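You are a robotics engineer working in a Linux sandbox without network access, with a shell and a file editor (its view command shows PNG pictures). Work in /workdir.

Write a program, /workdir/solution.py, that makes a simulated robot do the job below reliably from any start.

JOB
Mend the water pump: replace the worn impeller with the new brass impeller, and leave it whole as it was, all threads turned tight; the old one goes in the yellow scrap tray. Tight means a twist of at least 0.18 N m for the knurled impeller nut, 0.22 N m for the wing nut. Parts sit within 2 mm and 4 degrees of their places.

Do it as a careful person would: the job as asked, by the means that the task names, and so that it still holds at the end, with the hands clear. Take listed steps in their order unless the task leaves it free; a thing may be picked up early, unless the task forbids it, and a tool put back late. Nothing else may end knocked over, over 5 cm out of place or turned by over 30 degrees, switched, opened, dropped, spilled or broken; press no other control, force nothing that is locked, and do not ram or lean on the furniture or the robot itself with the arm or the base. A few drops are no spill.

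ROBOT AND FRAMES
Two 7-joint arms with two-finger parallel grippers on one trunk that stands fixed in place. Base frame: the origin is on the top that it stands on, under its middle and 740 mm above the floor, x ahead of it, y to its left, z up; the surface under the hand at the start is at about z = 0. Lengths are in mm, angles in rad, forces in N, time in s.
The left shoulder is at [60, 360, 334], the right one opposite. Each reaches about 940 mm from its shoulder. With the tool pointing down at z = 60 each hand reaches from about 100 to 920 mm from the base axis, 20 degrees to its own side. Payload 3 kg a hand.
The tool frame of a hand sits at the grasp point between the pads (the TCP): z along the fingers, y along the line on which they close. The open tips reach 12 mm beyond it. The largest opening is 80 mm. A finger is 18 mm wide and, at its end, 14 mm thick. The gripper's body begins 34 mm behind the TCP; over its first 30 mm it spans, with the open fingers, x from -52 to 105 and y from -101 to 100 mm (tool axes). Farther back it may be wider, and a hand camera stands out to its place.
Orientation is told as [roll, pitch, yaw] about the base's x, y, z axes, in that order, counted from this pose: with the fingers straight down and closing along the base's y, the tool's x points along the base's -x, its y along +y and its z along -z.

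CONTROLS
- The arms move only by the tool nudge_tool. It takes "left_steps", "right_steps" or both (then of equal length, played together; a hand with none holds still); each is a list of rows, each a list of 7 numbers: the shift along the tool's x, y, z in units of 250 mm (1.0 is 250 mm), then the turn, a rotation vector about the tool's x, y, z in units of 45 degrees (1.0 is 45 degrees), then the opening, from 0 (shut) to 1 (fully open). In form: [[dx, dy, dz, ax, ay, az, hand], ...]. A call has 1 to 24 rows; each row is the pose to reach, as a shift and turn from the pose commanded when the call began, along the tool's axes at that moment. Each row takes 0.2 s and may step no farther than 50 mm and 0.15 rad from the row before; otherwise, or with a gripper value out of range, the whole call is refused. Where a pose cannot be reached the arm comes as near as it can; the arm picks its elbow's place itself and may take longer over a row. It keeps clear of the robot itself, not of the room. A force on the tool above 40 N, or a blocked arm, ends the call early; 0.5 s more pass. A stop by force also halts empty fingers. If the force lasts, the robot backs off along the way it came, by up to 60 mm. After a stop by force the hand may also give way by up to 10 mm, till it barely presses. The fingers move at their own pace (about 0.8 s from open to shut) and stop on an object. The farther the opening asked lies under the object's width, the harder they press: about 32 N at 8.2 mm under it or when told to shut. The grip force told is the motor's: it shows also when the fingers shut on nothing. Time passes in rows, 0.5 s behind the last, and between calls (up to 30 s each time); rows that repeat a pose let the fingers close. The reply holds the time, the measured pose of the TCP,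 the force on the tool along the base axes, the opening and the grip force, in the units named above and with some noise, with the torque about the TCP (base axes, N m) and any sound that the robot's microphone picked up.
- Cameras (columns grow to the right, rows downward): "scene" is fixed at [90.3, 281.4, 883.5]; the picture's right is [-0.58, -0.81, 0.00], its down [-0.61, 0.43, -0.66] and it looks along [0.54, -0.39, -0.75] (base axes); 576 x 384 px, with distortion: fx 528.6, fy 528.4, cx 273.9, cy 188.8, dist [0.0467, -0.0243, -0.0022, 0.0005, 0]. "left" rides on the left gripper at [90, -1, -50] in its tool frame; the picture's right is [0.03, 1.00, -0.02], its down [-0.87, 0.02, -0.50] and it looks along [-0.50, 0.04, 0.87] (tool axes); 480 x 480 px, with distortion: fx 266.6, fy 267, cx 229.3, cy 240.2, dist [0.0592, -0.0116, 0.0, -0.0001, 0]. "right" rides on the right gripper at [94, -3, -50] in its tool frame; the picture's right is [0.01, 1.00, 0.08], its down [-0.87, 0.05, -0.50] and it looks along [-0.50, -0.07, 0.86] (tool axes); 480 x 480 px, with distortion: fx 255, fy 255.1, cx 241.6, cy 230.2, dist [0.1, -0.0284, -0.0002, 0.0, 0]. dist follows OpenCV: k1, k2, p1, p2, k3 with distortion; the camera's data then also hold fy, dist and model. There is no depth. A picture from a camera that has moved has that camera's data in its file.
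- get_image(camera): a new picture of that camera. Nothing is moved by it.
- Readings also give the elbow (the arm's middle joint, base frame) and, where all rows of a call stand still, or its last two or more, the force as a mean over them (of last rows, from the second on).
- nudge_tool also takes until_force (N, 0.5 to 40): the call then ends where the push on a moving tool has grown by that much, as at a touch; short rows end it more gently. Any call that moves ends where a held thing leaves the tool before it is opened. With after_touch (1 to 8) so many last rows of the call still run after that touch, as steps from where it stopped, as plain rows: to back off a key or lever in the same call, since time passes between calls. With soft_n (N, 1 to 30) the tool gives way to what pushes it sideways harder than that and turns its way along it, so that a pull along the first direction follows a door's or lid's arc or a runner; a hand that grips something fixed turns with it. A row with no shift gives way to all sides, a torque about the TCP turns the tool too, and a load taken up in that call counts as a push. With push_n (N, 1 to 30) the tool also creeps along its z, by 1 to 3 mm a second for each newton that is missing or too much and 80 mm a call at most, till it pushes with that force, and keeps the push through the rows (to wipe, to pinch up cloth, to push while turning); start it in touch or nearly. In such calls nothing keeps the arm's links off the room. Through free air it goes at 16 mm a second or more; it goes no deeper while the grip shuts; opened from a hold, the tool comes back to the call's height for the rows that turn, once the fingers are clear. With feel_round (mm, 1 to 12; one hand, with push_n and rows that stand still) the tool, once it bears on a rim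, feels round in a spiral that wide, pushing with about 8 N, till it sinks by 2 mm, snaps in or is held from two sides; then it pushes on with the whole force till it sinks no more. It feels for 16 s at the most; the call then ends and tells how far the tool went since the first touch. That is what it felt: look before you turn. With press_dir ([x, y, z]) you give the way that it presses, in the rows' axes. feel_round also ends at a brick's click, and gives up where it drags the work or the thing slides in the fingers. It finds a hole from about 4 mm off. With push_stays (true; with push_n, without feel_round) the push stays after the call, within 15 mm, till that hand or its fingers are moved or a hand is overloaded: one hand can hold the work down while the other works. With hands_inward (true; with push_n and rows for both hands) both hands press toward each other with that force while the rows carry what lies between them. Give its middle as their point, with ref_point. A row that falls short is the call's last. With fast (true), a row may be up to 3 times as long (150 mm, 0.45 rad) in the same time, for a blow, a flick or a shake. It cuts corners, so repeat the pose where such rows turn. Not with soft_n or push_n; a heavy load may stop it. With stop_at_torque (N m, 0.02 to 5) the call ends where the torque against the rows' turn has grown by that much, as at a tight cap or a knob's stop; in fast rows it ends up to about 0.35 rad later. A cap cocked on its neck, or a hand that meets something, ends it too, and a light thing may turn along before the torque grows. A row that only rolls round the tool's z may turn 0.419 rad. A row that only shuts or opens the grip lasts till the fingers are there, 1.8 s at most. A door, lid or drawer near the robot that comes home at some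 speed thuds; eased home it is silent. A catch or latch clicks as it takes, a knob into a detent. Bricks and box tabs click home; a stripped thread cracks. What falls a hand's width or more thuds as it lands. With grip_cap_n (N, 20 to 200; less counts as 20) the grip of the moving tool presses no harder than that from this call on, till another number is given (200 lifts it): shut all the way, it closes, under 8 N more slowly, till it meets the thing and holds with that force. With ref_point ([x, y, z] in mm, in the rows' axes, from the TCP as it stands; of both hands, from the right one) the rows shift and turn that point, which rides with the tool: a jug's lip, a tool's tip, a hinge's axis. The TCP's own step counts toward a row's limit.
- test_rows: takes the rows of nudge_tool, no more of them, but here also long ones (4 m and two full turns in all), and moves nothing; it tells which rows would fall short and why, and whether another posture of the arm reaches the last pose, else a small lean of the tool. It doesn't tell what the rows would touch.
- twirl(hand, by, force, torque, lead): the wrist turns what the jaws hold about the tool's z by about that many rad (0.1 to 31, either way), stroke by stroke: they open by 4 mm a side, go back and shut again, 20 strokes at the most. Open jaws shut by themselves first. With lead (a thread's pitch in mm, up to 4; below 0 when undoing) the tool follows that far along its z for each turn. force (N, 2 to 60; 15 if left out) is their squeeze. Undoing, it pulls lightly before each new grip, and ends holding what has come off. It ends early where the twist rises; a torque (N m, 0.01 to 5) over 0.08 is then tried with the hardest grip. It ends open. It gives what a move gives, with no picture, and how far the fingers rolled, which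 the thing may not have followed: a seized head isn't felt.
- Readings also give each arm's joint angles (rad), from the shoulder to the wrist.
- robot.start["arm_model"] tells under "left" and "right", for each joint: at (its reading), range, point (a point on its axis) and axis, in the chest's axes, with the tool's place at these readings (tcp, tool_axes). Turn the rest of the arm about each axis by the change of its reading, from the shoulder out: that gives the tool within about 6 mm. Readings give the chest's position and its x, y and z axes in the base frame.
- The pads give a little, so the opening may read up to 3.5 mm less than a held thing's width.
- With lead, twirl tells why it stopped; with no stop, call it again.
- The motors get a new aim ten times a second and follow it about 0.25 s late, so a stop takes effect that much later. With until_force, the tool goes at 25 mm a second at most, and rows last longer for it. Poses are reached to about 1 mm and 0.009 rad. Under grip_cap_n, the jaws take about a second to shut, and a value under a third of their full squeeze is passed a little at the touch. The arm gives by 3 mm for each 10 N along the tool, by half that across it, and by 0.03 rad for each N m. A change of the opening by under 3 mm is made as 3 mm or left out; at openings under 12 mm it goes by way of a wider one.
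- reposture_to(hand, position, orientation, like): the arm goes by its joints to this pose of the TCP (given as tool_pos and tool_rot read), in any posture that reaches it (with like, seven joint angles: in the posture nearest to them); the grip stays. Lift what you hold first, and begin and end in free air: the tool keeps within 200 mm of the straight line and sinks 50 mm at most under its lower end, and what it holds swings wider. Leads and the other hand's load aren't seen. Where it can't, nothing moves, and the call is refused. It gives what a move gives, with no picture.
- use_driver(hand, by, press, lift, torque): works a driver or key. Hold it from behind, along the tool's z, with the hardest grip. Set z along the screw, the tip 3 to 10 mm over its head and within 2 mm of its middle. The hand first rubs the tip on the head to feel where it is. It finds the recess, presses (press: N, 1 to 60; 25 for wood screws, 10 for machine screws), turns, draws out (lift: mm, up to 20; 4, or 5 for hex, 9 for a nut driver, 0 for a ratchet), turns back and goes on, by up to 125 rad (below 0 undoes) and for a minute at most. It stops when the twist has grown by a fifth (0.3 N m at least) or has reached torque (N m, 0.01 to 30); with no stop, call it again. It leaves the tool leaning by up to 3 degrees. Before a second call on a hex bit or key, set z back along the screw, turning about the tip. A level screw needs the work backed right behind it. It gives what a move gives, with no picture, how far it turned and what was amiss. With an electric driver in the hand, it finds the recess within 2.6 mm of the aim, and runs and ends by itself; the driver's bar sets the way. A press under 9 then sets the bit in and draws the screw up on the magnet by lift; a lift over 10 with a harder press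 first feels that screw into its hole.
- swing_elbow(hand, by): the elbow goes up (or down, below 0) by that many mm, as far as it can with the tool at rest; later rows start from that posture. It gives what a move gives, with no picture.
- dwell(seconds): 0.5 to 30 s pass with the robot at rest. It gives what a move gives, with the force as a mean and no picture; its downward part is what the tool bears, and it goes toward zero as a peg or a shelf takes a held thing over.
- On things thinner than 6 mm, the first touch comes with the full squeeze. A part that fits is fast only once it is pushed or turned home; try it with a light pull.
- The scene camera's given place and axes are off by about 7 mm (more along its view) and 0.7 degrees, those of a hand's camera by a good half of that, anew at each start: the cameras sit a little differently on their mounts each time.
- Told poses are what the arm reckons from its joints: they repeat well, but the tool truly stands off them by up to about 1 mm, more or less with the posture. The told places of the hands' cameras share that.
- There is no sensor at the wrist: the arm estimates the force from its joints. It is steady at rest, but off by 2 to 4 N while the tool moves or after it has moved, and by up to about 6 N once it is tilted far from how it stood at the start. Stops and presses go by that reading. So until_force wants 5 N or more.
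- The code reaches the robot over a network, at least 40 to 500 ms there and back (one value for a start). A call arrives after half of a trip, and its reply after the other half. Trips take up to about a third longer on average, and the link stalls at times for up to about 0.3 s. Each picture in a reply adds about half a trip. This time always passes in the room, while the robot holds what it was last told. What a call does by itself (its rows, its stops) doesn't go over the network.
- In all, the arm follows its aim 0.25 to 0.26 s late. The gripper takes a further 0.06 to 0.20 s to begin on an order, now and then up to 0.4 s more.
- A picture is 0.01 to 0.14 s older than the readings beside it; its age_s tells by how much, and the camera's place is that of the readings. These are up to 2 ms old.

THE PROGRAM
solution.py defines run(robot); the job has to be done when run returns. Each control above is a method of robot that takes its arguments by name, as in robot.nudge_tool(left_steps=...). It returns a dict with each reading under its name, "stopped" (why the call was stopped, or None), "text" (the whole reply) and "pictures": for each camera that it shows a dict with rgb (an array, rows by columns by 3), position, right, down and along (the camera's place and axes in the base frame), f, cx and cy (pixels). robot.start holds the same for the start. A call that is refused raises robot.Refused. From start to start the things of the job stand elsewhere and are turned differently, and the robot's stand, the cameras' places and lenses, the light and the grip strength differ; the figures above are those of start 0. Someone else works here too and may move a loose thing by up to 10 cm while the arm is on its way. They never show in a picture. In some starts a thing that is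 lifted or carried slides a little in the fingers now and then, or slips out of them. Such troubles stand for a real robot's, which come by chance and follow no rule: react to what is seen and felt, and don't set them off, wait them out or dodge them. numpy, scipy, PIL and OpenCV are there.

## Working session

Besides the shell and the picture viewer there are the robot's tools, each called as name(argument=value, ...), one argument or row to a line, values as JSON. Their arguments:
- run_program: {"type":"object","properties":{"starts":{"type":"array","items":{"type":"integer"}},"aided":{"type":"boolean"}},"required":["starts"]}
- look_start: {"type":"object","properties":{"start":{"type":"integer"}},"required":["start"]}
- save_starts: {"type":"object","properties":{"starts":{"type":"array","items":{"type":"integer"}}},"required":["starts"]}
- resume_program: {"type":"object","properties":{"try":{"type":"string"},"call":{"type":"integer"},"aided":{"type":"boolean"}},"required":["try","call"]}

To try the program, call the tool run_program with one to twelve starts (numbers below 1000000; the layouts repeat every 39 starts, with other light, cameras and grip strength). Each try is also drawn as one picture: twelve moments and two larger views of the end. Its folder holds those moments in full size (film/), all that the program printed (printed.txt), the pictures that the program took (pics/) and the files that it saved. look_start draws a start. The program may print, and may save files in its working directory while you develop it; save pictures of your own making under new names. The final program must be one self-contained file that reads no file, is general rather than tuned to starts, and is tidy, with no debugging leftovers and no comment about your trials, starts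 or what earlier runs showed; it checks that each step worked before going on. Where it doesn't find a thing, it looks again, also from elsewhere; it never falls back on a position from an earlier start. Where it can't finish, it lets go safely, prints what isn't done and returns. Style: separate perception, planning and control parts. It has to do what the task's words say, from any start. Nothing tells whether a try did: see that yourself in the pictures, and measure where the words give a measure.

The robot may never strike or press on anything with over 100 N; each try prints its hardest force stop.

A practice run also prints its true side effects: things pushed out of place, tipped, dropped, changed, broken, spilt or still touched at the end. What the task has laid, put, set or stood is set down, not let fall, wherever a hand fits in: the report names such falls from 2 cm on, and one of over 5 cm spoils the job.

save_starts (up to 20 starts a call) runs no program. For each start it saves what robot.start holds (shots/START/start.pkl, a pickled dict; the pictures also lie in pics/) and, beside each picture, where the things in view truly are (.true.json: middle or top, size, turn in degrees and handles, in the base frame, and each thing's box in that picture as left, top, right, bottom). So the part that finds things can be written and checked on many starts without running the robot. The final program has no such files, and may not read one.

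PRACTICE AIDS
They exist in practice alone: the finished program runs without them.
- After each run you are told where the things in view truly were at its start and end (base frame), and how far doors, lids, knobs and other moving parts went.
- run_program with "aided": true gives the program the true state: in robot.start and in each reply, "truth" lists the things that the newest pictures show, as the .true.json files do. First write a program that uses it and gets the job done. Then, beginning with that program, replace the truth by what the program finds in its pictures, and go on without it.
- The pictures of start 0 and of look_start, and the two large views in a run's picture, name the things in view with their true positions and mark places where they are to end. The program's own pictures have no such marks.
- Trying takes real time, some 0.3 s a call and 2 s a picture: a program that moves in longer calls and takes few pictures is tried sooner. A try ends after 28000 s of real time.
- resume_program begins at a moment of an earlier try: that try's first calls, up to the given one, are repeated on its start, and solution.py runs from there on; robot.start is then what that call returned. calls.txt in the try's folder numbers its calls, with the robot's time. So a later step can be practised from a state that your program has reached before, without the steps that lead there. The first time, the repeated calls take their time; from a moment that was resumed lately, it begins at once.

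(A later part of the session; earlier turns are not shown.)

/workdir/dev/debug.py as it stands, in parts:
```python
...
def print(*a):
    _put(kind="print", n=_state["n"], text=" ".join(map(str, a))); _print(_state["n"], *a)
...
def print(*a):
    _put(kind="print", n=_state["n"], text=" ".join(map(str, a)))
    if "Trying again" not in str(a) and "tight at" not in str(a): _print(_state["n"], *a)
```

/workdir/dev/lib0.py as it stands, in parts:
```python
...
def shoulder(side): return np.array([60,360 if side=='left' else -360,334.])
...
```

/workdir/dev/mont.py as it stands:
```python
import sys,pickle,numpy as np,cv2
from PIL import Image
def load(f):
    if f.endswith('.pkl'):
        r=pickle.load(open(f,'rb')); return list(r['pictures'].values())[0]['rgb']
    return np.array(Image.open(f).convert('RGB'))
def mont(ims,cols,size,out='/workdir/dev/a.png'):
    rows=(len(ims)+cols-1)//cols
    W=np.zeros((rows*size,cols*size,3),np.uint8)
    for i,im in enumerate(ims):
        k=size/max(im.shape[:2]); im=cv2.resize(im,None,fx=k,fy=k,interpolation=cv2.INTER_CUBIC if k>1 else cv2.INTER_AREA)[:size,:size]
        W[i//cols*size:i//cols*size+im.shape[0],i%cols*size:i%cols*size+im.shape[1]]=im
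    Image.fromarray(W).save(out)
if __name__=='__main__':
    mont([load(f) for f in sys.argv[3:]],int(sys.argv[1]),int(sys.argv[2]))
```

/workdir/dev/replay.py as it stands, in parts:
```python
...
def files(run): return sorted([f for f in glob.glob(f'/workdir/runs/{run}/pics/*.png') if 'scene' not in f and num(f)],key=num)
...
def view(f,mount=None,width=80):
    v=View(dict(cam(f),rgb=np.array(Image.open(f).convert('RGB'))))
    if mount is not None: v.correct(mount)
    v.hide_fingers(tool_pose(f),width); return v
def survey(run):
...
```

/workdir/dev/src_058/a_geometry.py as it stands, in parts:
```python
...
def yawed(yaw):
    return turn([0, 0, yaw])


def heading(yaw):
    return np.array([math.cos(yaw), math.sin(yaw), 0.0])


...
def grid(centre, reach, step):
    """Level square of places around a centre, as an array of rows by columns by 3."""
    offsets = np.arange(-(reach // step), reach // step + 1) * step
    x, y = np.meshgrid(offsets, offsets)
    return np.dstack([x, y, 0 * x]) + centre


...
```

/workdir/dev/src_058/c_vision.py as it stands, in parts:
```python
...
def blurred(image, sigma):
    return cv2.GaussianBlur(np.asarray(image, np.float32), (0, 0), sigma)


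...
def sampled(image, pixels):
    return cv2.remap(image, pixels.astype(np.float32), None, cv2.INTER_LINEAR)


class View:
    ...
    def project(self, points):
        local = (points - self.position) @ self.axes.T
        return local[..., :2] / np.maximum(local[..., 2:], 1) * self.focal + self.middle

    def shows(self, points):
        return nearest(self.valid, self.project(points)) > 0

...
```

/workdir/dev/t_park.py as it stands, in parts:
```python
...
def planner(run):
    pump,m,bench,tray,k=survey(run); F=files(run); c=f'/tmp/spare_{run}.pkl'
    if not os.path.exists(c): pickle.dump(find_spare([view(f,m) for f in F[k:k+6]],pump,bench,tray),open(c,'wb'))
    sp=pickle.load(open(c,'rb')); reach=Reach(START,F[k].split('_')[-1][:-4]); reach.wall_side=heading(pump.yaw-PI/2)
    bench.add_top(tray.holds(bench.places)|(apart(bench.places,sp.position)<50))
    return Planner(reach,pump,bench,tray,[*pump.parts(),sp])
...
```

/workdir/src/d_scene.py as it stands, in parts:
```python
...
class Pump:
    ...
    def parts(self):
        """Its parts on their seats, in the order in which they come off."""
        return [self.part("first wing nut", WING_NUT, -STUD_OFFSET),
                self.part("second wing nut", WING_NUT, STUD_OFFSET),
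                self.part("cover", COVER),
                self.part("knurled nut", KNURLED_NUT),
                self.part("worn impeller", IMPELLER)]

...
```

```bash
cd /workdir/dev; cat wall.py; cat replay.py; cat env.py; cat t_park.py; python lg.py '060_start266' 200 236 | cut -c1-200; ls ../runs/060_start266 | head; ls ../runs/060_start266/film | head -20
```

```text
from env import *
for d in sum([sorted(glob.glob('/workdir/runs/'+a)) for a in sys.argv[1:]],[]):
    R=records(d)
    try: pump,_=pump_of(R)
    except Exception: continue
    n=heading(pump.yaw+PI/2); f=lambda p:(np.array(p)-pump.position)@n+385
    C=[r for r in R if r['kind']=='call' and r['name']!='get_image']
    w=min(C,key=lambda r:f(r['rep']['right_elbow'])); t=min(C[3:],key=lambda r:f(r['rep'][r['side']+'_tool_pos']))
    print(d[-11:],C[-1]['side'],'shoulder %d first %d elbow %d'%(f([60,-360,0]),f(start_of(R)['right_elbow']),f(w['rep']['right_elbow'])),w['n'],w['stack'][-3:],'tool %d'%f(t['pose'][:3]),t['n'],t['stack'][-4:-2],any('leant' in r['rep']['text'] for r in C))
"""Rebuild the survey of a clean run from its saved pictures."""
import sys,glob,json,pickle,os
from PIL import Image
import types
mod=types.ModuleType('sol'); sys.modules['sol']=mod
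exec(compile(''.join(open(f).read() for f in sorted(glob.glob('/workdir/src/*.py'))),'sol','exec'),mod.__dict__)
from sol import *
np.set_printoptions(suppress=True,precision=2,linewidth=200)
def num(f): return int(f.split('/')[-1].split('_')[0])
def files(run): return sorted([f for f in glob.glob(f'/workdir/runs/{run}/pics/*.png') if 'scene' not in f and num(f)],key=num)
def cam(f): return json.load(open(f[:-3]+'json'))
def tool_pose(f):
    c=cam(f); c0=cam(os.path.dirname(f)+'/000_'+f.split('_')[-1]); A=lambda c:np.array([c[k] for k in('right','down','along')])
    axes=A(c).T@A(c0)@FINGERS_DOWN
    return hand_pose(np.array(c['position'])-axes@(91,0,-50),axes,0)
def view(f,mount=None,width=80):
    v=View(dict(cam(f),rgb=np.array(Image.open(f).convert('RGB'))))
    if mount is not None: v.correct(mount)
    v.hide_fingers(tool_pose(f),width); return v
def survey(run):
    cache=f'/tmp/survey_{run}.pkl'
    if os.path.exists(cache): return pickle.load(open(cache,'rb'))
    F=files(run); z=[cam(f)['position'][2] for f in F]
    k=next(i for i in range(1,20) if min(z[i:i+6])>365 and z[i+6]<365 and z[i+7]<365)
    c=cam(F[k-1]); p=tool_pose(F[k-1]); spot=np.r_[(np.array(c['position'])+240*math.tan(.35)*heading(p[5]))[:2],0]
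    pump=sight_pump(view(F[k-1]),spot)
    wide=[view(f) for f in F[k:k+6]]; pump,m=measure_pump(wide,pump,np.zeros(6))
    close=[view(f) for f in F[k+6:k+10]]; pump,m=measure_pump(wide+close,pump,m)
    bench=Bench(wide+close,pump); tray=find_tray(wide,bench,pump.position,600)
    out=pump,m,bench,tray,k; pickle.dump(out,open(cache,'wb')); return out
def tray_files(run,pump,tray):
    return [f for f in files(run)[10:] if apart(cam(f)['position'],tray.position)<90 and abs(cam(f)['position'][2]-tray.position[2]-working_level(pump)-110)<25]
import sys,glob,pickle,time
sys.path.insert(0,'/workdir/dev')
from mont import mont
for f in sorted(glob.glob('/workdir/src/*.py')): exec(compile(open(f).read(),f,'exec'),globals())
np.set_printoptions(suppress=True,precision=2,linewidth=220)
def load(f,mount=None):
    r=pickle.load(open(f,'rb')); v=View(list(r['pictures'].values())[0]); v.truth=r.get('truth'); v.tool=r.get('tool'); v.rec=r
    if v.tool: v.pose=hand_pose(v.tool[0],v.tool[1],0); v.hide_fingers(v.pose,v.tool[2])
    if mount is None: mount=r.get('mount')
    if mount is not None: v.correct(mount)
    return v
def rgb(v): return (np.exp(v.tone)-25).round().clip(0,255).astype(np.uint8)
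def draw(v,o,k=500,box=None,col=(255,0,0)):
    px,n,seen=v.edges_of(o)
    im=rgb(v); im[v.valid==0]=im[v.valid==0]*.7
    c=(px.max(0)+px.min(0))/2; h=int(box or (px.max(0)-px.min(0)).max()*.6+5)
    M=np.array([[k/2/h,0,k/2-c[0]*k/2/h],[0,k/2/h,k/2-c[1]*k/2/h]])
    im=cv2.warpAffine(im,M,(k,k),flags=cv2.INTER_CUBIC)
    for p in px[seen]: cv2.circle(im,tuple(int(round(a)) for a in M@[*p,1]),1,col,-1)
    return im
def TT(v,n,near=None):
    ts=[t for t in v.truth if n in t['name']]
    if not ts: return None
    near=v.tool[0] if near is None else near
    return min(ts,key=lambda t:np.linalg.norm(np.array(t['centre'])-near))
from lg import records,tr,foot
np.set_printoptions(suppress=True,precision=2,linewidth=220)
def view_of(r):
    p=dict(list(r['pics'].values())[0]); p['rgb']=cv2.imdecode(p['png'],1); v=View(p)
    if r['kw']['camera']!='scene': v.correct(r['mount']); v.hide_fingers(r['pose'],r['width'])
    v.rec=r; v.truth=r['rep'].get('truth'); v.pose=r['pose']; v.n=r['n']; return v
def pics(R,word=None): return [r for r in R if r['kind']=='call' and r['name']=='get_image' and (word is None or word in r['stack'])]
def pump_of(R):
    d,m=[r for r in R if r['kind']=='see' and r['name']=='measure_pump'][-1]['result']; return Pump(**d),m
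def kind_of(name): return WING_NUT if 'wing' in name else KNURLED_NUT if 'knurled' in name else COVER if 'cover' in name else IMPELLER
def part_of(d): return Part(d['name'],kind_of(d['name']),d['scale'],d['seat'],d['position'],d['axes'])
def start_of(R): return [r for r in R if r['kind']=='start'][0]['rep']
def survey_views(R):
    pump,m=pump_of(R); V=[]
    for r in (pics(R,'survey') or pics(R,'map_out'))[-10:]: r['mount']=m; V.append(view_of(r))
    return V
def planner_of(R,n=10**9):
    pump,m=pump_of(R); V=survey_views(R); b=Bench(V,pump); tray=find_tray(V[:6],b,pump.position,600); P={}
    for r in R:
        if r['kind']=='see' and r['n']<=n and r['name'].startswith('locate') and r['stack'][-1]!='hunt' and r['result'][0]>.25 and 'check_hold' not in r['stack']: P[r['result'][1]['name']]=part_of(r['result'][1])
    b.add_top(tray.holds(b.places)|(apart(b.places,P['brass impeller'].position)<50))
    return Planner(Reach(start_of(R),V[0].rec['side']),pump,b,tray,list(P.values())),P
def drops(pat='026*'):
    for d in sorted(glob.glob('/workdir/runs/'+pat)):
        R=records(d); P=pics(R,'dropped'); seen=[]
        for k in range(len(P)//4):
            V=[view_of(r) for r in P[4*k:4*k+4]]; name=['first wing nut','second wing nut','knurled nut'][k]
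            ts=[t for v in V[::-1] for t in v.truth if t['name']==('wing nut' if k<2 else 'knurled impeller nut') and all(apart(t['centre'],o)>8 for o in seen) and (k or t['centre'][2]<100) and t['centre'][2]>-50]
            if ts: seen.append(ts[0]['centre']); yield d,R,name,V,ts[0]
def inspections(pat):
    for d in sorted(glob.glob('/workdir/runs/'+pat)):
        R=records(d); P=pics(R); pump,m=pump_of(R)
        for r in R:
            if r['kind']=='see' and r['name']=='locate_lying' and r['stack'][-1]=='inspect':
                Q=[q for q in P if q['n']<=r['n']][-3:]; p=part_of(r['result'][1]); t=tr(sum([q['rep']['truth'] for q in Q],[]),p.name,p.middle)
                yield d[-11:].strip('/'),r,Q,pump,p,t
import os; os.environ['OMP_NUM_THREADS']=os.environ['OPENBLAS_NUM_THREADS']='1'
from replay import *
from lg import records
from multiprocessing import Pool
cv2.setNumThreads(1)
with open('/workdir/runs/059_start278/log.pkl','rb') as f: START=pickle.load(f)['rep']
def planner(run):
    pump,m,bench,tray,k=survey(run); F=files(run); c=f'/tmp/spare_{run}.pkl'
    if not os.path.exists(c): pickle.dump(find_spare([view(f,m) for f in F[k:k+6]],pump,bench,tray),open(c,'wb'))
    sp=pickle.load(open(c,'rb')); reach=Reach(START,F[k].split('_')[-1][:-4]); reach.wall_side=heading(pump.yaw-PI/2)
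    bench.add_top(tray.holds(bench.places)|(apart(bench.places,sp.position)<50))
    return Planner(reach,pump,bench,tray,[*pump.parts(),sp])
def one(run):
    plan=planner(run); out=[]
    for part in plan.parts[:4]:
        g=plan.parking(part); ok=plan.grasp(part,g) is not None; part.position=g.position
        st=np.arange(0,400,10); d=(plan.bench.read(plan.bench.top,g.position-st[:,None]*plan.reach.wall_side)*st).max()
        ob=plan.obstacles(part); gap=(apart(ob,g.position)-ob[:,2]); tall=gap[ob[:,3]>plan.bench.z+45].min()
        if part.kind.thread: out.append((int(run[-3:])%39,d,plan.bench.room(g.position),gap.min()-part.kind.radius*part.scale,tall,apart(g.position,plan.reach.shoulder),apart(g.position,plan.pump.position),plan.tray.holds(np.linspace(g.position,plan.pump.position,20)).any(),ok))
    return out
if __name__=='__main__':
    runs=[d.split('/')[-1] for p in('048','050','051','052') for d in sorted(glob.glob(f'/workdir/runs/{p}_*'))]
    with Pool(2) as p: A=np.array(sum(p.map(one,runs,1),[]),float)
    print('mean risk %.3f'%np.mean(.38*np.exp(-A[:,1]/57)),'over tray %.2f'%A[:,7].mean(),'no grasp',A[A[:,8]==0,0])
    for j,n in enumerate(['depth','room','gap','tall','stretch','from pump'],1): print(' ',n,np.percentile(A[:,j],[0,10,25,50,75,90,100]).round())
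200 t484 set_down/carry/settle [ 403.8 -387.9   18. ] 0.003 -0.004 0.785 F[-1.  0.  0.] Mz0.21 w15.4 g36 HELD [-0.8  0.5  4. ] tilt 0 
201 t486 set_down/carry/settle [ 403.1 -388.2   13.1] 0.004 -0.004 0.784 F[-1. -1. -0.] Mz0.17 w15.4 g36 HELD [-0.8  0.9  4.1] tilt 0 
202 t487 set_down/carry/settle [ 403.7 -388.6    9.6] 0.007 0.005 0.785 F[-1. -0.  0.] Mz0.05 w15.4 g36 HELD [-0.7  0.2  3.6] tilt 0 
203 t489 park/set_down/lower [ 404.1 -388.2    5.7] 0.007 0.005 0.785 F[ 0.  0. -1.] Mz-0.02 w15.4 g36 HELD [-0.8  0.9  3.7] tilt 0 stopped in row 5 (right hand): TOUCH
204 t490 set_down/release/grip [ 404.1 -388.3    5.6] 0.007 0.005 0.785 F[-0.  0. -0.] Mz-0.02 w27.3 g0  
205 t492 park/set_down/release [ 403.6 -388.3   30.2] 0.007 0.005 0.785 F[-0. -1. -0.] Mz-0.1 w27.3 g0  
206 t495 find/see_on_bench/reach_to [ 403.9 -388.3   62.5] 0.007 0.005 0.784 F[-1. -0. -2.] Mz-0.17 w30.2 g0  
207 t496 find/see_on_bench/grip [ 403.9 -388.3   63.2] 0.007 0.005 0.785 F[-1. -0.  0.] Mz-0.17 w80.0 g0  
208 PIC pursue/park/find/see_on_bench/look
208 SEE see_on_bench standing second wing nut 0.59 [ 404.6 -387.8   -9.4] rise -147.2 err [ 0.6 -0.8 -1.3] dyaw 0.0 tilt 0/0
209 t501 look_round/reach_to/travel [ 402.8 -388.3  275.2] 0.007 0.004 0.785 F[-1. -1.  0.] Mz-0.13 w80.0 g0  
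210 t503 cross/swing_to/reposture [ 461.1 -276.3  310.5] -0.028 0.077 1.599 F[-7. -3.  1.] Mz-0.22 w80.0 g0  stopped (right hand): the force on the tool passed its limit at 85 N (the readings are from
211 t505 cross/swing_to/reposture [ 404.4 -388.3  275.5] 0.007 0.009 0.784 F[-2. -1. -1.] Mz-0.02 w80.0 g0  
211 PRINT Trying again, as the arm met something.
212 t506 pursue/recover/grip [ 404.4 -388.3  275.4] 0.007 0.010 0.785 F[-2. -1. -1.] Mz-0.02 w80.0 g0  
213 t507 pursue/recover [ 404.4 -388.3  275.4] 0.007 0.010 0.785 F[-2. -1. -1.] Mz-0.02 w80.0 g0  
214 t510 cross/swing_to/reposture [ 459.9 -283.2  307.3] -0.029 0.077 1.555 F[-1. -1. -1.] Mz-0.04 w80.0 g0  stopped (right hand): the force on the tool passed its limit at 159 N (the readings are fro
215 t512 cross/swing_to/reposture [ 403.4 -388.4  275.2] 0.007 0.002 0.784 F[-1. -1. -0.] Mz0.04 w80.0 g0  
215 PRINT Trying again, as the arm met something.
216 t513 pursue/recover/grip [ 403.9 -387.9  275.3] 0.007 0.002 0.787 F[-1. -1. -0.] Mz0.03 w80.0 g0  
217 t514 pursue/recover [ 403.8 -387.5  275.3] 0.007 0.002 0.787 F[-1. -1. -0.] Mz0.03 w80.0 g0  
218 t517 cross/swing_to/reposture [ 453.2 -328.6  303.2] -0.031 0.058 1.267 F[-2. -0.  0.] Mz0.07 w80.0 g0  stopped (right hand): the force on the tool passed its limit at 54 N (the readings are from 
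219 t519 cross/swing_to/reposture [ 403.9 -387.9  275.5] 0.009 0.005 0.786 F[0. 0. 0.] Mz0.02 w80.0 g0  
219 PRINT Trying again, as the arm met something.
220 t520 pursue/recover/grip [ 404.  -387.8  275.5] 0.009 0.003 0.786 F[0. 0. 0.] Mz0.03 w80.0 g0  
221 t521 pursue/recover [ 404.  -387.8  275.5] 0.009 0.003 0.786 F[0. 0. 0.] Mz0.03 w80.0 g0  
222 t524 cross/swing_to/reposture [ 454.8 -321.3  305.1] -0.044 0.049 1.307 F[-2. -0.  0.] Mz0.12 w80.0 g0  stopped (right hand): the force on the tool passed its limit at 82 N (the readings are from 
223 t526 cross/swing_to/reposture [ 404.2 -388.5  275.4] 0.003 0.005 0.782 F[ 0. -1.  0.] Mz0.11 w80.0 g0  
223 PRINT Trying again, as the arm met something.
224 t527 pursue/recover/grip [ 404.1 -388.3  275.4] 0.004 0.007 0.787 F[ 0. -0.  1.] Mz0.1 w80.0 g0  
225 t528 pursue/recover [ 404.1 -388.3  275.5] 0.003 0.005 0.787 F[-0. -0.  1.] Mz0.1 w80.0 g0  
226 t530 cross/swing_to/reposture [ 453.3 -325.1  302. ] -0.023 0.052 1.290 F[-0. -1. -0.] Mz0.16 w80.0 g0  stopped (right hand): the force on the tool passed its limit at 75 N (the readings are from 
227 t532 cross/swing_to/reposture [ 403.7 -388.2  275.9] 0.008 0.004 0.787 F[-1.  0. -1.] Mz0.03 w80.0 g0  
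227 PRINT Trying again, as the arm met something.
228 t533 pursue/recover/grip [ 403.7 -388.2  275.9] 0.008 0.004 0.787 F[-1.  0. -1.] Mz0.0 w80.0 g0  
229 t534 pursue/recover [ 403.7 -388.2  275.9] 0.008 0.004 0.787 F[-2.  0. -1.] Mz0.0 w80.0 g0  
230 t537 cross/swing_to/reposture [ 451.8 -345.   303.1] -0.030 0.053 1.145 F[-1. -0. -1.] Mz0.15 w80.0 g0  stopped (right hand): the force on the tool passed its limit at 90 N (the readings are from 
231 t538 cross/swing_to/reposture [ 404.  -389.2  275.5] 0.010 0.006 0.782 F[0. 0. 0.] Mz0.0 w80.0 g0  
231 PRINT Trying again, as the arm met something.
232 t540 pursue/recover/grip [ 403.6 -388.2  275.4] 0.011 0.007 0.787 F[1. 0. 1.] Mz-0.01 w80.0 g0  
233 t541 pursue/recover [ 403.6 -388.1  275.4] 0.011 0.007 0.787 F[1. 0. 1.] Mz-0.01 w80.0 g0  
234 t544 swing_to/swing_to/reposture [339.4 -33.7 275.4] 0.002 0.002 2.464 F[-0. -1. -0.] Mz-0.01 w80.0 g0  
235 t547 swing_to/swing_to/reposture [275.  319.5 274.9] 0.002 0.002 -2.138 F[-0. -1. -0.] Mz0.16 w80.0 g0  
236 t549 look_round/reach_to/travel [275.7 319.5 251.5] 0.000 0.003 -2.142 F[-0. -1.  0.] Mz0.1 w80.0 g0  
calls.txt
film
film.png
log.pkl
pics
printed.txt
solution.py
00_0s.png
01_84s.png
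02_179s.png
03_357s.png
04_681s.png
05_947s.png
06_1296s.png
07_1765s.png
08_2422s.png
09_2838s.png
10_3311s.png
11_3714s.png
```

```bash
cd /workdir/dev; diff -r src_058 ../src; cat x_drop2.py; cat debug.py
```

```text
diff -r src_058/d_scene.py ../src/d_scene.py
5,6c5,7
< # Scores of an outline's fit: worth a closer look, enough where a part is expected, enough anywhere.
< GLIMPSED, SEEN, FOUND = 0.25, 0.29, 0.4
---
> # Scores of an outline's fit: worth a closer look, enough where a part is expected, enough elsewhere.
> GLIMPSED, SEEN, FOUND = 0.2, 0.29, 0.4
> CHANCE_FIT = 0.09   # what the edges of other things close by may add to a score
264a266,270
> 
>     def depth(self, points, way):
>         """How far the known top goes on from the points in a direction."""
>         steps = np.arange(0, 400, 10)
>         return (self.read(self.top, points[:, None] + steps[:, None] * way) * steps).max(1)
diff -r src_058/e_planning.py ../src/e_planning.py
381a382,389
>     def risk_of_loss(self, spots, things):
>         """Cost of spots from which a nut that slips may bounce off the bench or land on something."""
>         depth = self.bench.depth(spots, -self.reach.wall_side)
>         ways = np.linspace(spots, self.pump.position, 20)
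>         wide = things[(things[:, 2] > 35) & (apart(things, self.pump.position) > 50)]
>         over_something = self.tray.holds(ways) | (apart(ways[:, :, None], wide) < wide[:, 2] + 10).any(2)
>         return 50 * np.exp(-depth / 60) + 5 * over_something.any(0)
> 
403a412,413
>         if part.kind.thread:
>             cost += self.risk_of_loss(spots, things)
diff -r src_058/i_seek.py ../src/i_seek.py
95c95
<         """The likeliest poses of a part round a place, by the pictures of it."""
---
>         """Possible poses of a part round a place, by the pictures of it; the likeliest come first."""
102c102
<         return [guess for score, guess in best_first(guesses)[:5]
---
>         odds = [(score - apart(guess.position, part.position) / 1000, guess) for score, guess in guesses
103a104
>         return [guess for _, guess in best_first(odds)]
106,112c107,116
<         """Yield likely poses of a part, looking ever farther from where it last was."""
<         start = self.plan.bench.under(part.position)
<         centres = self.plan.search_centres(start)
<         if (apart(centres, start) > 100).all():
<             yield from self.scan(part, start, self.look_round(part, start))
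<         for centre in centres:
<             yield from self.scan(part, centre, self.look_over(centre))
---
>         """Yield likely poses of a part, ever farther from where it last was, and then the doubtful ones."""
>         start, doubtful = self.plan.bench.under(part.position), []
>         looks = [(centre, self.look_over) for centre in self.plan.search_centres(start)]
>         if all(apart(centre, start) > 100 for centre, _ in looks):
>             looks.insert(0, (start, partial(self.look_round, part)))
>         for centre, look in looks:
>             guesses = self.scan(part, centre, look(centre))
>             yield from guesses[:4]
>             doubtful += guesses[4:]
>         yield from sorted(doubtful, key=lambda guess: apart(guess.position, start))[:30]
116c120
<         sightings, inspected = [], []
---
>         sightings, inspected = [(0, part)], []
120,121c124,126
<                 sightings.append(self.inspect(part, guess.middle))
<                 if self.believe(part, *sightings[-1], FOUND):
---
>                 score, seen = self.inspect(part, guess.middle)
>                 doubt = 0 if self.plan.in_the_open(part, seen) else CHANCE_FIT
>                 if self.believe(part, score, seen, FOUND + doubt if part.kind.thread else FOUND):
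123,126c128,130
<         for score, seen in best_first(sightings):
<             if self.plan.in_the_open(part, seen) and self.believe(part, score, seen):
<                 return
<         raise GiveUp(f"the {part.name} was not found")
---
>                 sightings.append((score - doubt, seen))
>         if not self.believe(part, *best_first(sightings)[0]):
>             raise GiveUp(f"the {part.name} was not found")

def _exp(self):
    st=self.arm.robot.start; arm,plan,hand=self.arm,self.plan,self.hand
    rng=np.random.default_rng(int(abs(st['left_tool_pos'][0])*10)+int(st['pictures']['left']['f']*100))
    for _,m,part in self.steps()[:5]: pursue(partial(m,part),hand.recover,tries=20)
    nuts=[p for p in plan.parts if p.kind.thread]; done=[]
    def _drop(goal):
        part=hand.held; arm.insist(arm.reach.raised(arm.aim,plan.bench.z+70),stride=25); p=changed(arm.aim,z=plan.level); p[3:5]+=rng.uniform(-.15,.15)*heading(arm.reach.bearing(p)-PI/2)[:2]+rng.normal(size=2)*.04
        if rng.random()<.65: p[2]=plan.bench.z+rng.uniform(80,240); arm.insist(arm.reach.leaned(p),stride=25)
        else: p[:2]+=rng.uniform(0,.7)*(goal.position[:2]-p[:2]); arm.travel(arm.reach.leaned(p),p[2])
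        arm.grip(arm.width+6); done.append(1)
        _put(kind='drop',n=_state['n'],name=part.name,pose=arm.pose); hand.recover()
    for k in range(3):
        for part in list(nuts):
            try:
                done.clear()
                pursue(lambda: self.transfer(part,plan.seating,_drop,lambda p:False) or done,hand.recover,tries=8)
                pursue(partial(self.park,part),hand.recover,tries=12)
                _put(kind='outcome',n=_state['n'],name=part.name,text='ok')
            except GiveUp as e:
                _put(kind='outcome',n=_state['n'],name=part.name,text=str(e)); print('FAIL',e); hand.recover(); nuts.remove(part)
Repair.run=_exp


# ---- development harness ----
import pickle as _pk, sys as _sys, time as _time, traceback as _tb
_log = open("log.pkl", "wb")
_state = {"n": 0, "job": None}
def _put(**k):
    _pk.dump(k, _log); _log.flush()
def _stack():
    f = _sys._getframe(2); out = []
    while f:
        if f.f_globals is globals() and not f.f_code.co_name.startswith(("<", "_")): out.append(f.f_code.co_name)
        f = f.f_back
    return [n for n in out[::-1] if n not in ("run", "play", "go", "insist", "transfer", "command")]
class _Proxy:
    def __init__(s, r): s._r = r; s.start = r.start; s.Refused = r.Refused
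    def __getattr__(s, name):
        def _call(**kw):
            rep = getattr(s._r, name)(**kw); _state["n"] += 1; j = _state["job"]
            slim = {k: v for k, v in rep.items() if k != "pictures"}
            pics = {c: {k: v for k, v in p.items() if k != "rgb"} for c, p in (rep.get("pictures") or {}).items()}
            for c, p in (rep.get("pictures") or {}).items(): pics[c]["png"] = cv2.imencode(".png", np.asarray(p["rgb"], np.uint8))[1]
            arm = _state["survey"].arm
            _put(kind="call", n=_state["n"], name=name, kw=kw, rep=slim, pics=pics, stack=_stack(), cpu=_time.process_time(),
                 side=arm and arm.side, pose=arm and arm.pose, width=arm and arm.width, mount=arm and arm.mount,
                 held=j and j.held and j.held.name, hold=j and j.hold and (j.hold.position.copy(), j.hold.axes.copy()))
            return rep
        return _call
def _wrap(name):
    f = globals()[name]
    def _g(*a, **k):
        r = f(*a, **k)
        def flat(x):
            if isinstance(x, Part): return dict(name=x.name, position=x.position, axes=x.axes, seat=x.seat, scale=x.scale)
            if isinstance(x, (Pump, Tray, Hold)): return dict(vars(x))
            if isinstance(x, (tuple, list)): return [flat(y) for y in x]
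            return x if isinstance(x, (float, int, np.ndarray, np.floating, str, type(None))) else None
        _put(kind="see", n=_state["n"], name=name, result=flat(r), args=flat(a), stack=_stack())
        return r
    globals()[name] = _g
for _n in ("sight_pump", "measure_pump", "find_tray", "locate_on_seat", "locate_in_hand", "locate_standing", "locate_lying"):
    if _n in globals(): _wrap(_n)
def _spy(cls, key):
    init = cls.__init__
    def _init2(s, *a): init(s, *a); _state[key] = s
    cls.__init__ = _init2
_spy(Hand, "job"); _spy(Survey, "survey")
_print = print
def print(*a):
    _put(kind="print", n=_state["n"], text=" ".join(map(str, a))); _print(_state["n"], *a)
_run = run
def run(robot):
    _put(kind="start", rep={k: v for k, v in robot.start.items() if k != "pictures"})
    try: _run(_Proxy(robot))
    except Exception as e: print("CRASH", repr(e)[:200], [f"{f.name}:{f.lineno}" for f in _tb.extract_tb(e.__traceback__)[-4:]])
    j = _state["job"]
    if j and j.plan: _put(kind="bench", top=np.packbits(j.plan.bench.top), shape=j.plan.bench.top.shape, wood=j.plan.bench.wood, standing=j.plan.bench.leaflet)
def print(*a):
    _put(kind="print", n=_state["n"], text=" ".join(map(str, a)))
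    if "Trying again" not in str(a) and "tight at" not in str(a): _print(_state["n"], *a)
```

View /workdir/runs/060_start266/film.png

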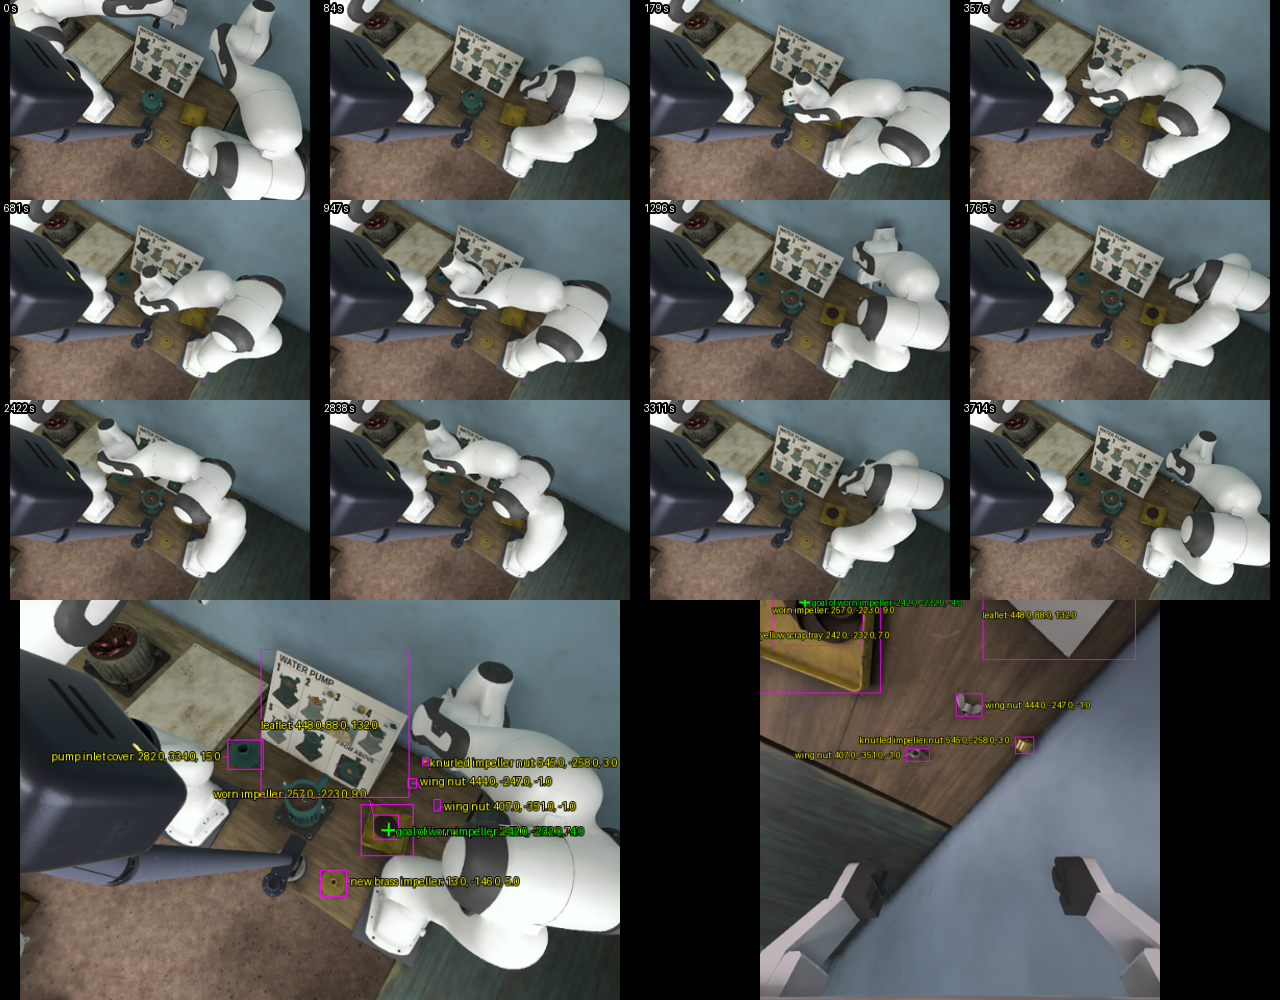

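```bash
cd /workdir/dev; cat > t_wall.py <<'E'
from t_park import *
def one(run):
    plan=planner(run); b,p=plan.bench,plan.pump
    d=(b.places-p.position)@plan.reach.wall_side
    L=b.leaflet; dl=(L[:,:3]-p.position)[:,:2]@plan.reach.wall_side[:2] if len(L) else np.array([0])
    al=(L[:,:3]-p.position)[:,:2]@heading(p.yaw)[:2] if len(L) else np.array([0])
    f=lambda q:(np.array(q)-p.position)@plan.reach.wall_side
    print(run,int(run[-3:])%39,'L' if plan.reach.shoulder[1]>0 else 'R','s %.2f'%p.scale,p.position[:2].round(),'yaw %d'%np.degrees(p.yaw),'top %d..%d'%(d[b.top].min(),d[b.top].max()),'leaf %d..%d along %d..%d'%(dl.min(),dl.max(),al.min(),al.max()),'shoulder %d tray %d spare %d'%(f(plan.reach.shoulder),f(plan.tray.position),f(plan.parts[-1].position)),flush=True)
for run in [d.split('/')[-1] for p in('048','050','051','052') for d in sorted(glob.glob(f'/workdir/runs/{p}_*'))]: one(run)
E
time python t_wall.py; cat drops2.py
```

```text
048_start200 5 L s 1.11 [757. 338.] yaw 34 top -295..285 leaf 69..449 along -279..380 shoulder -412 tray 93 spare -98
048_start201 6 R s 1.14 [705. -71.] yaw 6 top -246..321 leaf 149..440 along -170..380 shoulder 211 tray 72 spare -111
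048_start202 7 L s 1.12 [715.  52.] yaw 14 top -245..281 leaf 170..450 along -269..320 shoulder -459 tray 95 spare -120
048_start203 8 L s 1.09 [739.  -4.] yaw 10 top -248..255 leaf 170..440 along -260..320 shoulder -479 tray 57 spare -99
048_start204 9 R s 1.09 [ 705. -111.] yaw 2 top -253..246 leaf 150..449 along -250..380 shoulder 215 tray 73 spare -111
048_start205 10 L s 1.00 [712.  17.] yaw 13 top -252..287 leaf 149..440 along -180..380 shoulder -481 tray 94 spare -58
048_start206 11 R s 1.15 [712. -22.] yaw 13 top -233..260 leaf 170..440 along -280..300 shoulder 176 tray 12 spare -50
048_start207 12 R s 1.03 [ 616. -293.] yaw 352 top -249..186 leaf 160..449 along -250..310 shoulder 142 tray 85 spare -100
048_start208 13 R s 1.13 [ 681. -153.] yaw 1 top -244..289 leaf 169..440 along -380..240 shoulder 187 tray 9 spare -160
048_start209 14 R s 1.13 [ 614. -258.] yaw 357 top -265..311 leaf 69..449 along -290..379 shoulder 122 tray -55 spare -141
048_start210 15 R s 1.12 [ 617. -107.] yaw 1 top -243..279 leaf 149..440 along -200..350 shoulder 241 tray 21 spare -132
048_start211 16 R s 1.10 [ 607. -156.] yaw 355 top -271..272 leaf 169..440 along -330..290 shoulder 242 tray 67 spare -79
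050_start212 17 L s 1.03 [763. 354.] yaw 34 top -298..320 leaf 189..440 along -129..380 shoulder -405 tray 95 spare -116
050_start213 18 R s 0.97 [ 646. -198.] yaw 357 top -248..269 leaf 179..440 along -380..229 shoulder 184 tray 33 spare -112
050_start214 19 R s 1.02 [ 644. -238.] yaw 355 top -252..329 leaf 69..440 along -260..380 shoulder 166 tray 23 spare -81
050_start215 20 R s 0.98 [ 616. -260.] yaw 358 top -293..404 leaf 179..440 along -370..220 shoulder 111 tray -80 spare -122
050_start216 21 R s 1.06 [ 677. -210.] yaw 358 top -233..187 leaf 69..449 along -380..240 shoulder 167 tray -58 spare -161
050_start217 22 R s 1.00 [ 720. -116.] yaw 2 top -243..284 leaf 149..449 along -209..380 shoulder 220 tray 200 spare -82
050_start218 23 L s 1.02 [768. 231.] yaw 30 top -302..406 leaf 69..440 along -380..340 shoulder -466 tray 24 spare -145
050_start219 24 R s 1.06 [ 650. -245.] yaw 358 top -251..229 leaf 180..440 along -180..300 shoulder 126 tray 68 spare -97
050_start220 25 R s 1.10 [739. -57.] yaw 13 top -292..339 leaf 179..440 along -290..280 shoulder 131 tray 19 spare -133
050_start221 26 R s 1.13 [732. -46.] yaw 6 top -275..322 leaf 169..440 along -280..290 shoulder 233 tray 40 spare -124
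050_start222 27 L s 1.01 [753. 374.] yaw 36 top -297..404 leaf 169..449 along -310..260 shoulder -398 tray -23 spare -114
050_start223 28 L s 1.05 [746. 279.] yaw 32 top -270..282 leaf 159..440 along -270..360 shoulder -433 tray 34 spare -102
051_start224 29 R s 1.14 [ 648. -255.] yaw 355 top -257..332 leaf 149..449 along -280..359 shoulder 148 tray 55 spare -124
051_start225 30 L s 1.06 [768. 289.] yaw 31 top -299..396 leaf 69..449 along -249..380 shoulder -427 tray 32 spare -128
051_start226 31 L s 1.10 [712.  -7.] yaw 11 top -232..247 leaf 69..449 along -239..380 shoulder -490 tray 113 spare -127
051_start227 32 R s 1.01 [184.  41.] yaw 82 top -240..377 leaf 139..440 along -289..380 shoulder -71 tray 92 spare -145
051_start228 33 R s 1.02 [ 624. -244.] yaw 356 top -257..262 leaf 179..440 along -330..240 shoulder 152 tray 37 spare -132
051_start229 34 R s 1.15 [724. -21.] yaw 8 top -250..275 leaf 69..440 along -230..380 shoulder 236 tray 63 spare -106
051_start230 35 R s 1.06 [ 644. -223.] yaw 2 top -248..232 leaf 169..440 along -290..280 shoulder 112 tray 3 spare -152
051_start231 36 R s 1.10 [ 662. -223.] yaw 357 top -243..280 leaf 159..440 along -310..359 shoulder 165 tray 90 spare -136
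051_start232 37 R s 1.08 [ 621. -195.] yaw 2 top -230..256 leaf 69..440 along -159..380 shoulder 143 tray 133 spare -102
051_start233 38 R s 1.06 [ 643. -246.] yaw 355 top -258..353 leaf 69..440 along -160..380 shoulder 161 tray 67 spare -98
051_start234 0 L s 1.00 [704.  -5.] yaw 9 top -256..262 leaf 160..440 along -350..280 shoulder -468 tray 34 spare -92
051_start235 1 R s 1.13 [ 704. -173.] yaw 2 top -252..263 leaf 180..440 along -280..280 shoulder 159 tray 74 spare -115
052_start236 2 R s 0.99 [722. -38.] yaw 8 top -247..312 leaf 180..440 along -140..370 shoulder 226 tray 149 spare -159
052_start237 3 R s 1.04 [718. -71.] yaw 12 top -246..259 leaf 69..440 along -229..380 shoulder 140 tray -48 spare -143
052_start238 4 R s 1.11 [686. -92.] yaw 8 top -312..279 leaf 70..450 along -160..380 shoulder 169 tray 69 spare -91
from lg import *
ap=lambda a,b:np.linalg.norm(np.array(a)[:2]-np.array(b)[:2])
for d in sorted(glob.glob('/workdir/runs/'+sys.argv[1])):
    R=records(d); out=[]; cur=None
    L=[t for r in R if r['kind']=='call' for t in r['rep'].get('truth',[]) if t['name']=='leaflet']
    for r in R:
        if r['kind']=='drop': cur=dict(r,insp=0,seen=None,takes=0,prints=[])
        elif cur and r['kind']=='see' and r['name']=='locate_lying' and r['stack'][-1]=='inspect':
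            if not cur['takes']: cur['insp']+=1; cur['seen']=r['result']
        elif cur and r['kind']=='call' and r['stack'][-2:]==['seize','grip']: cur['takes']+=1
        elif cur and r['kind']=='print': cur['prints'].append(r['text'][17:34])
        elif r['kind']=='outcome' and cur:
            out.append(f"{cur['name'][0]}@{cur['n']} z{cur['pose'][2]:.0f} d{ap(cur['seen'][1]['position'],cur['pose']):.0f} i{cur['insp']} t{cur['takes']}"+(' '+str(cur['prints']) if cur['prints'] else '')+('' if r['text']=='ok' else ' FAIL')); cur=None
    print(d[-3:],'; '.join(out),'| leaflet',L and (round(ap(L[0]['centre'],L[-1]['centre'])),round(L[-1]['yaw']-L[0]['yaw'])))
real	0m2.247s
user	0m1.549s
sys	0m0.514s
```

```bash
cd /workdir/dev; cat > t_wall2.py <<'E'
from t_park import *
from mont import mont
def one(run):
    pump,m,b,tray,k=survey(run); F=files(run); views=[view(f,m) for f in F[k:k+10]]
    pts=pump.position+grid((0,0,0),600,5)@yawed(pump.yaw).T
    T=np.array([sampled(blurred(v.tone,.7),v.project(pts)) for v in views]); S=np.array([v.shows(pts) for v in views])
    pickle.dump((T.astype(np.float16),S,b.wood),open(f'/tmp/wall_{run}.pkl','wb'))
    mean=(T*S[...,None]).sum(0)/np.maximum(S.sum(0),1)[...,None]
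    im=(np.exp(mean)-25).clip(0,255).astype(np.uint8)[:170]; im[(600-385)//5,::3]=(255,0,0)
    return im
runs=[d.split('/')[-1] for p in('048','050','051','052','054','055','057','058') for d in sorted(glob.glob(f'/workdir/runs/{p}_*'))]
with Pool(2) as p: I=p.map(one,runs,1)
I=I[:39]+[0*I[0]]*3
Image.fromarray(np.vstack([np.hstack(I[i:i+6]) for i in range(0,42,6)])).save('a.png')
E
time python t_wall2.py; sed -n 1,102p ../src/a_geometry.py
```

```text
"""Mend the water pump: open it, change the impeller for the brass one, and close it tight.

Lengths are in mm, angles in rad, and places in the robot's base frame. A hand pose is the
vector (x, y, z, lean x, lean y, yaw): fingers down, turned by yaw, then tipped by the lean.
"""

import math
from contextlib import suppress
from dataclasses import dataclass, replace
from functools import partial

import cv2
import numpy as np
from scipy.optimize import least_squares
from scipy.spatial.transform import Rotation


class Setback(Exception):
    """A step did not work out; it may be tried again."""


class Refusal(Setback):
    """The robot would not make a move."""


class GiveUp(Exception):
    """The job cannot be finished."""


# --------------------------------------------------------------------------------------
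# Geometry
# --------------------------------------------------------------------------------------

PI = math.pi
UP = np.array([0.0, 0.0, 1.0])
FINGERS_DOWN = np.diag([-1.0, 1.0, -1.0])


def turn(vector):
    return Rotation.from_rotvec(vector).as_matrix()


def yawed(yaw):
    return turn([0, 0, yaw])


def heading(yaw):
    return np.array([math.cos(yaw), math.sin(yaw), 0.0])


def yaw_of(vector):
    return math.atan2(vector[1], vector[0])


def wrap(angle, period=2 * PI):
    return (angle + period / 2) % period - period / 2


def angle_between(a, b, opposite):
    """The angle between two sides of a triangle."""
    return math.acos(min(max((a * a + b * b - opposite ** 2) / (2 * a * b), -1), 1))


def apart(a, b):
    """Distance between places as seen from above."""
    return np.linalg.norm(np.asarray(a)[..., :2] - np.asarray(b)[..., :2], axis=-1)


def outermost(points, way):
    """The middle of those points that stand out farthest in a direction."""
    return points[points @ way > (points @ way).max() - 1.5].mean(0)


def grid(centre, reach, step):
    """Level square of places around a centre, as an array of rows by columns by 3."""
    offsets = np.arange(-(reach // step), reach // step + 1) * step
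    x, y = np.meshgrid(offsets, offsets)
    return np.dstack([x, y, 0 * x]) + centre


def upright_pose(position, yaw):
    return np.array([*position, 0.0, 0.0, yaw])


def changed(pose, rise=0.0, z=None, yaw=None):
    pose = np.array(pose, float)
    pose[2] = (pose[2] if z is None else z) + rise
    pose[5] = pose[5] if yaw is None else yaw
    return pose


def hand_axes(pose):
    return turn([pose[3], pose[4], 0]) @ yawed(pose[5]) @ FINGERS_DOWN


def hand_pose(position, axes, yaw_near):
    sine = np.cross(UP, -axes[:, 2])
    lean = sine / np.sinc(math.atan2(np.linalg.norm(sine), -axes[2, 2]) / PI)
    yaw = yaw_of(turn(-lean) @ -axes[:, 0])
    return np.array([*position, lean[0], lean[1], yaw_near + wrap(yaw - yaw_near)])


real	1m11.816s
user	2m15.733s
sys	0m3.652s
```

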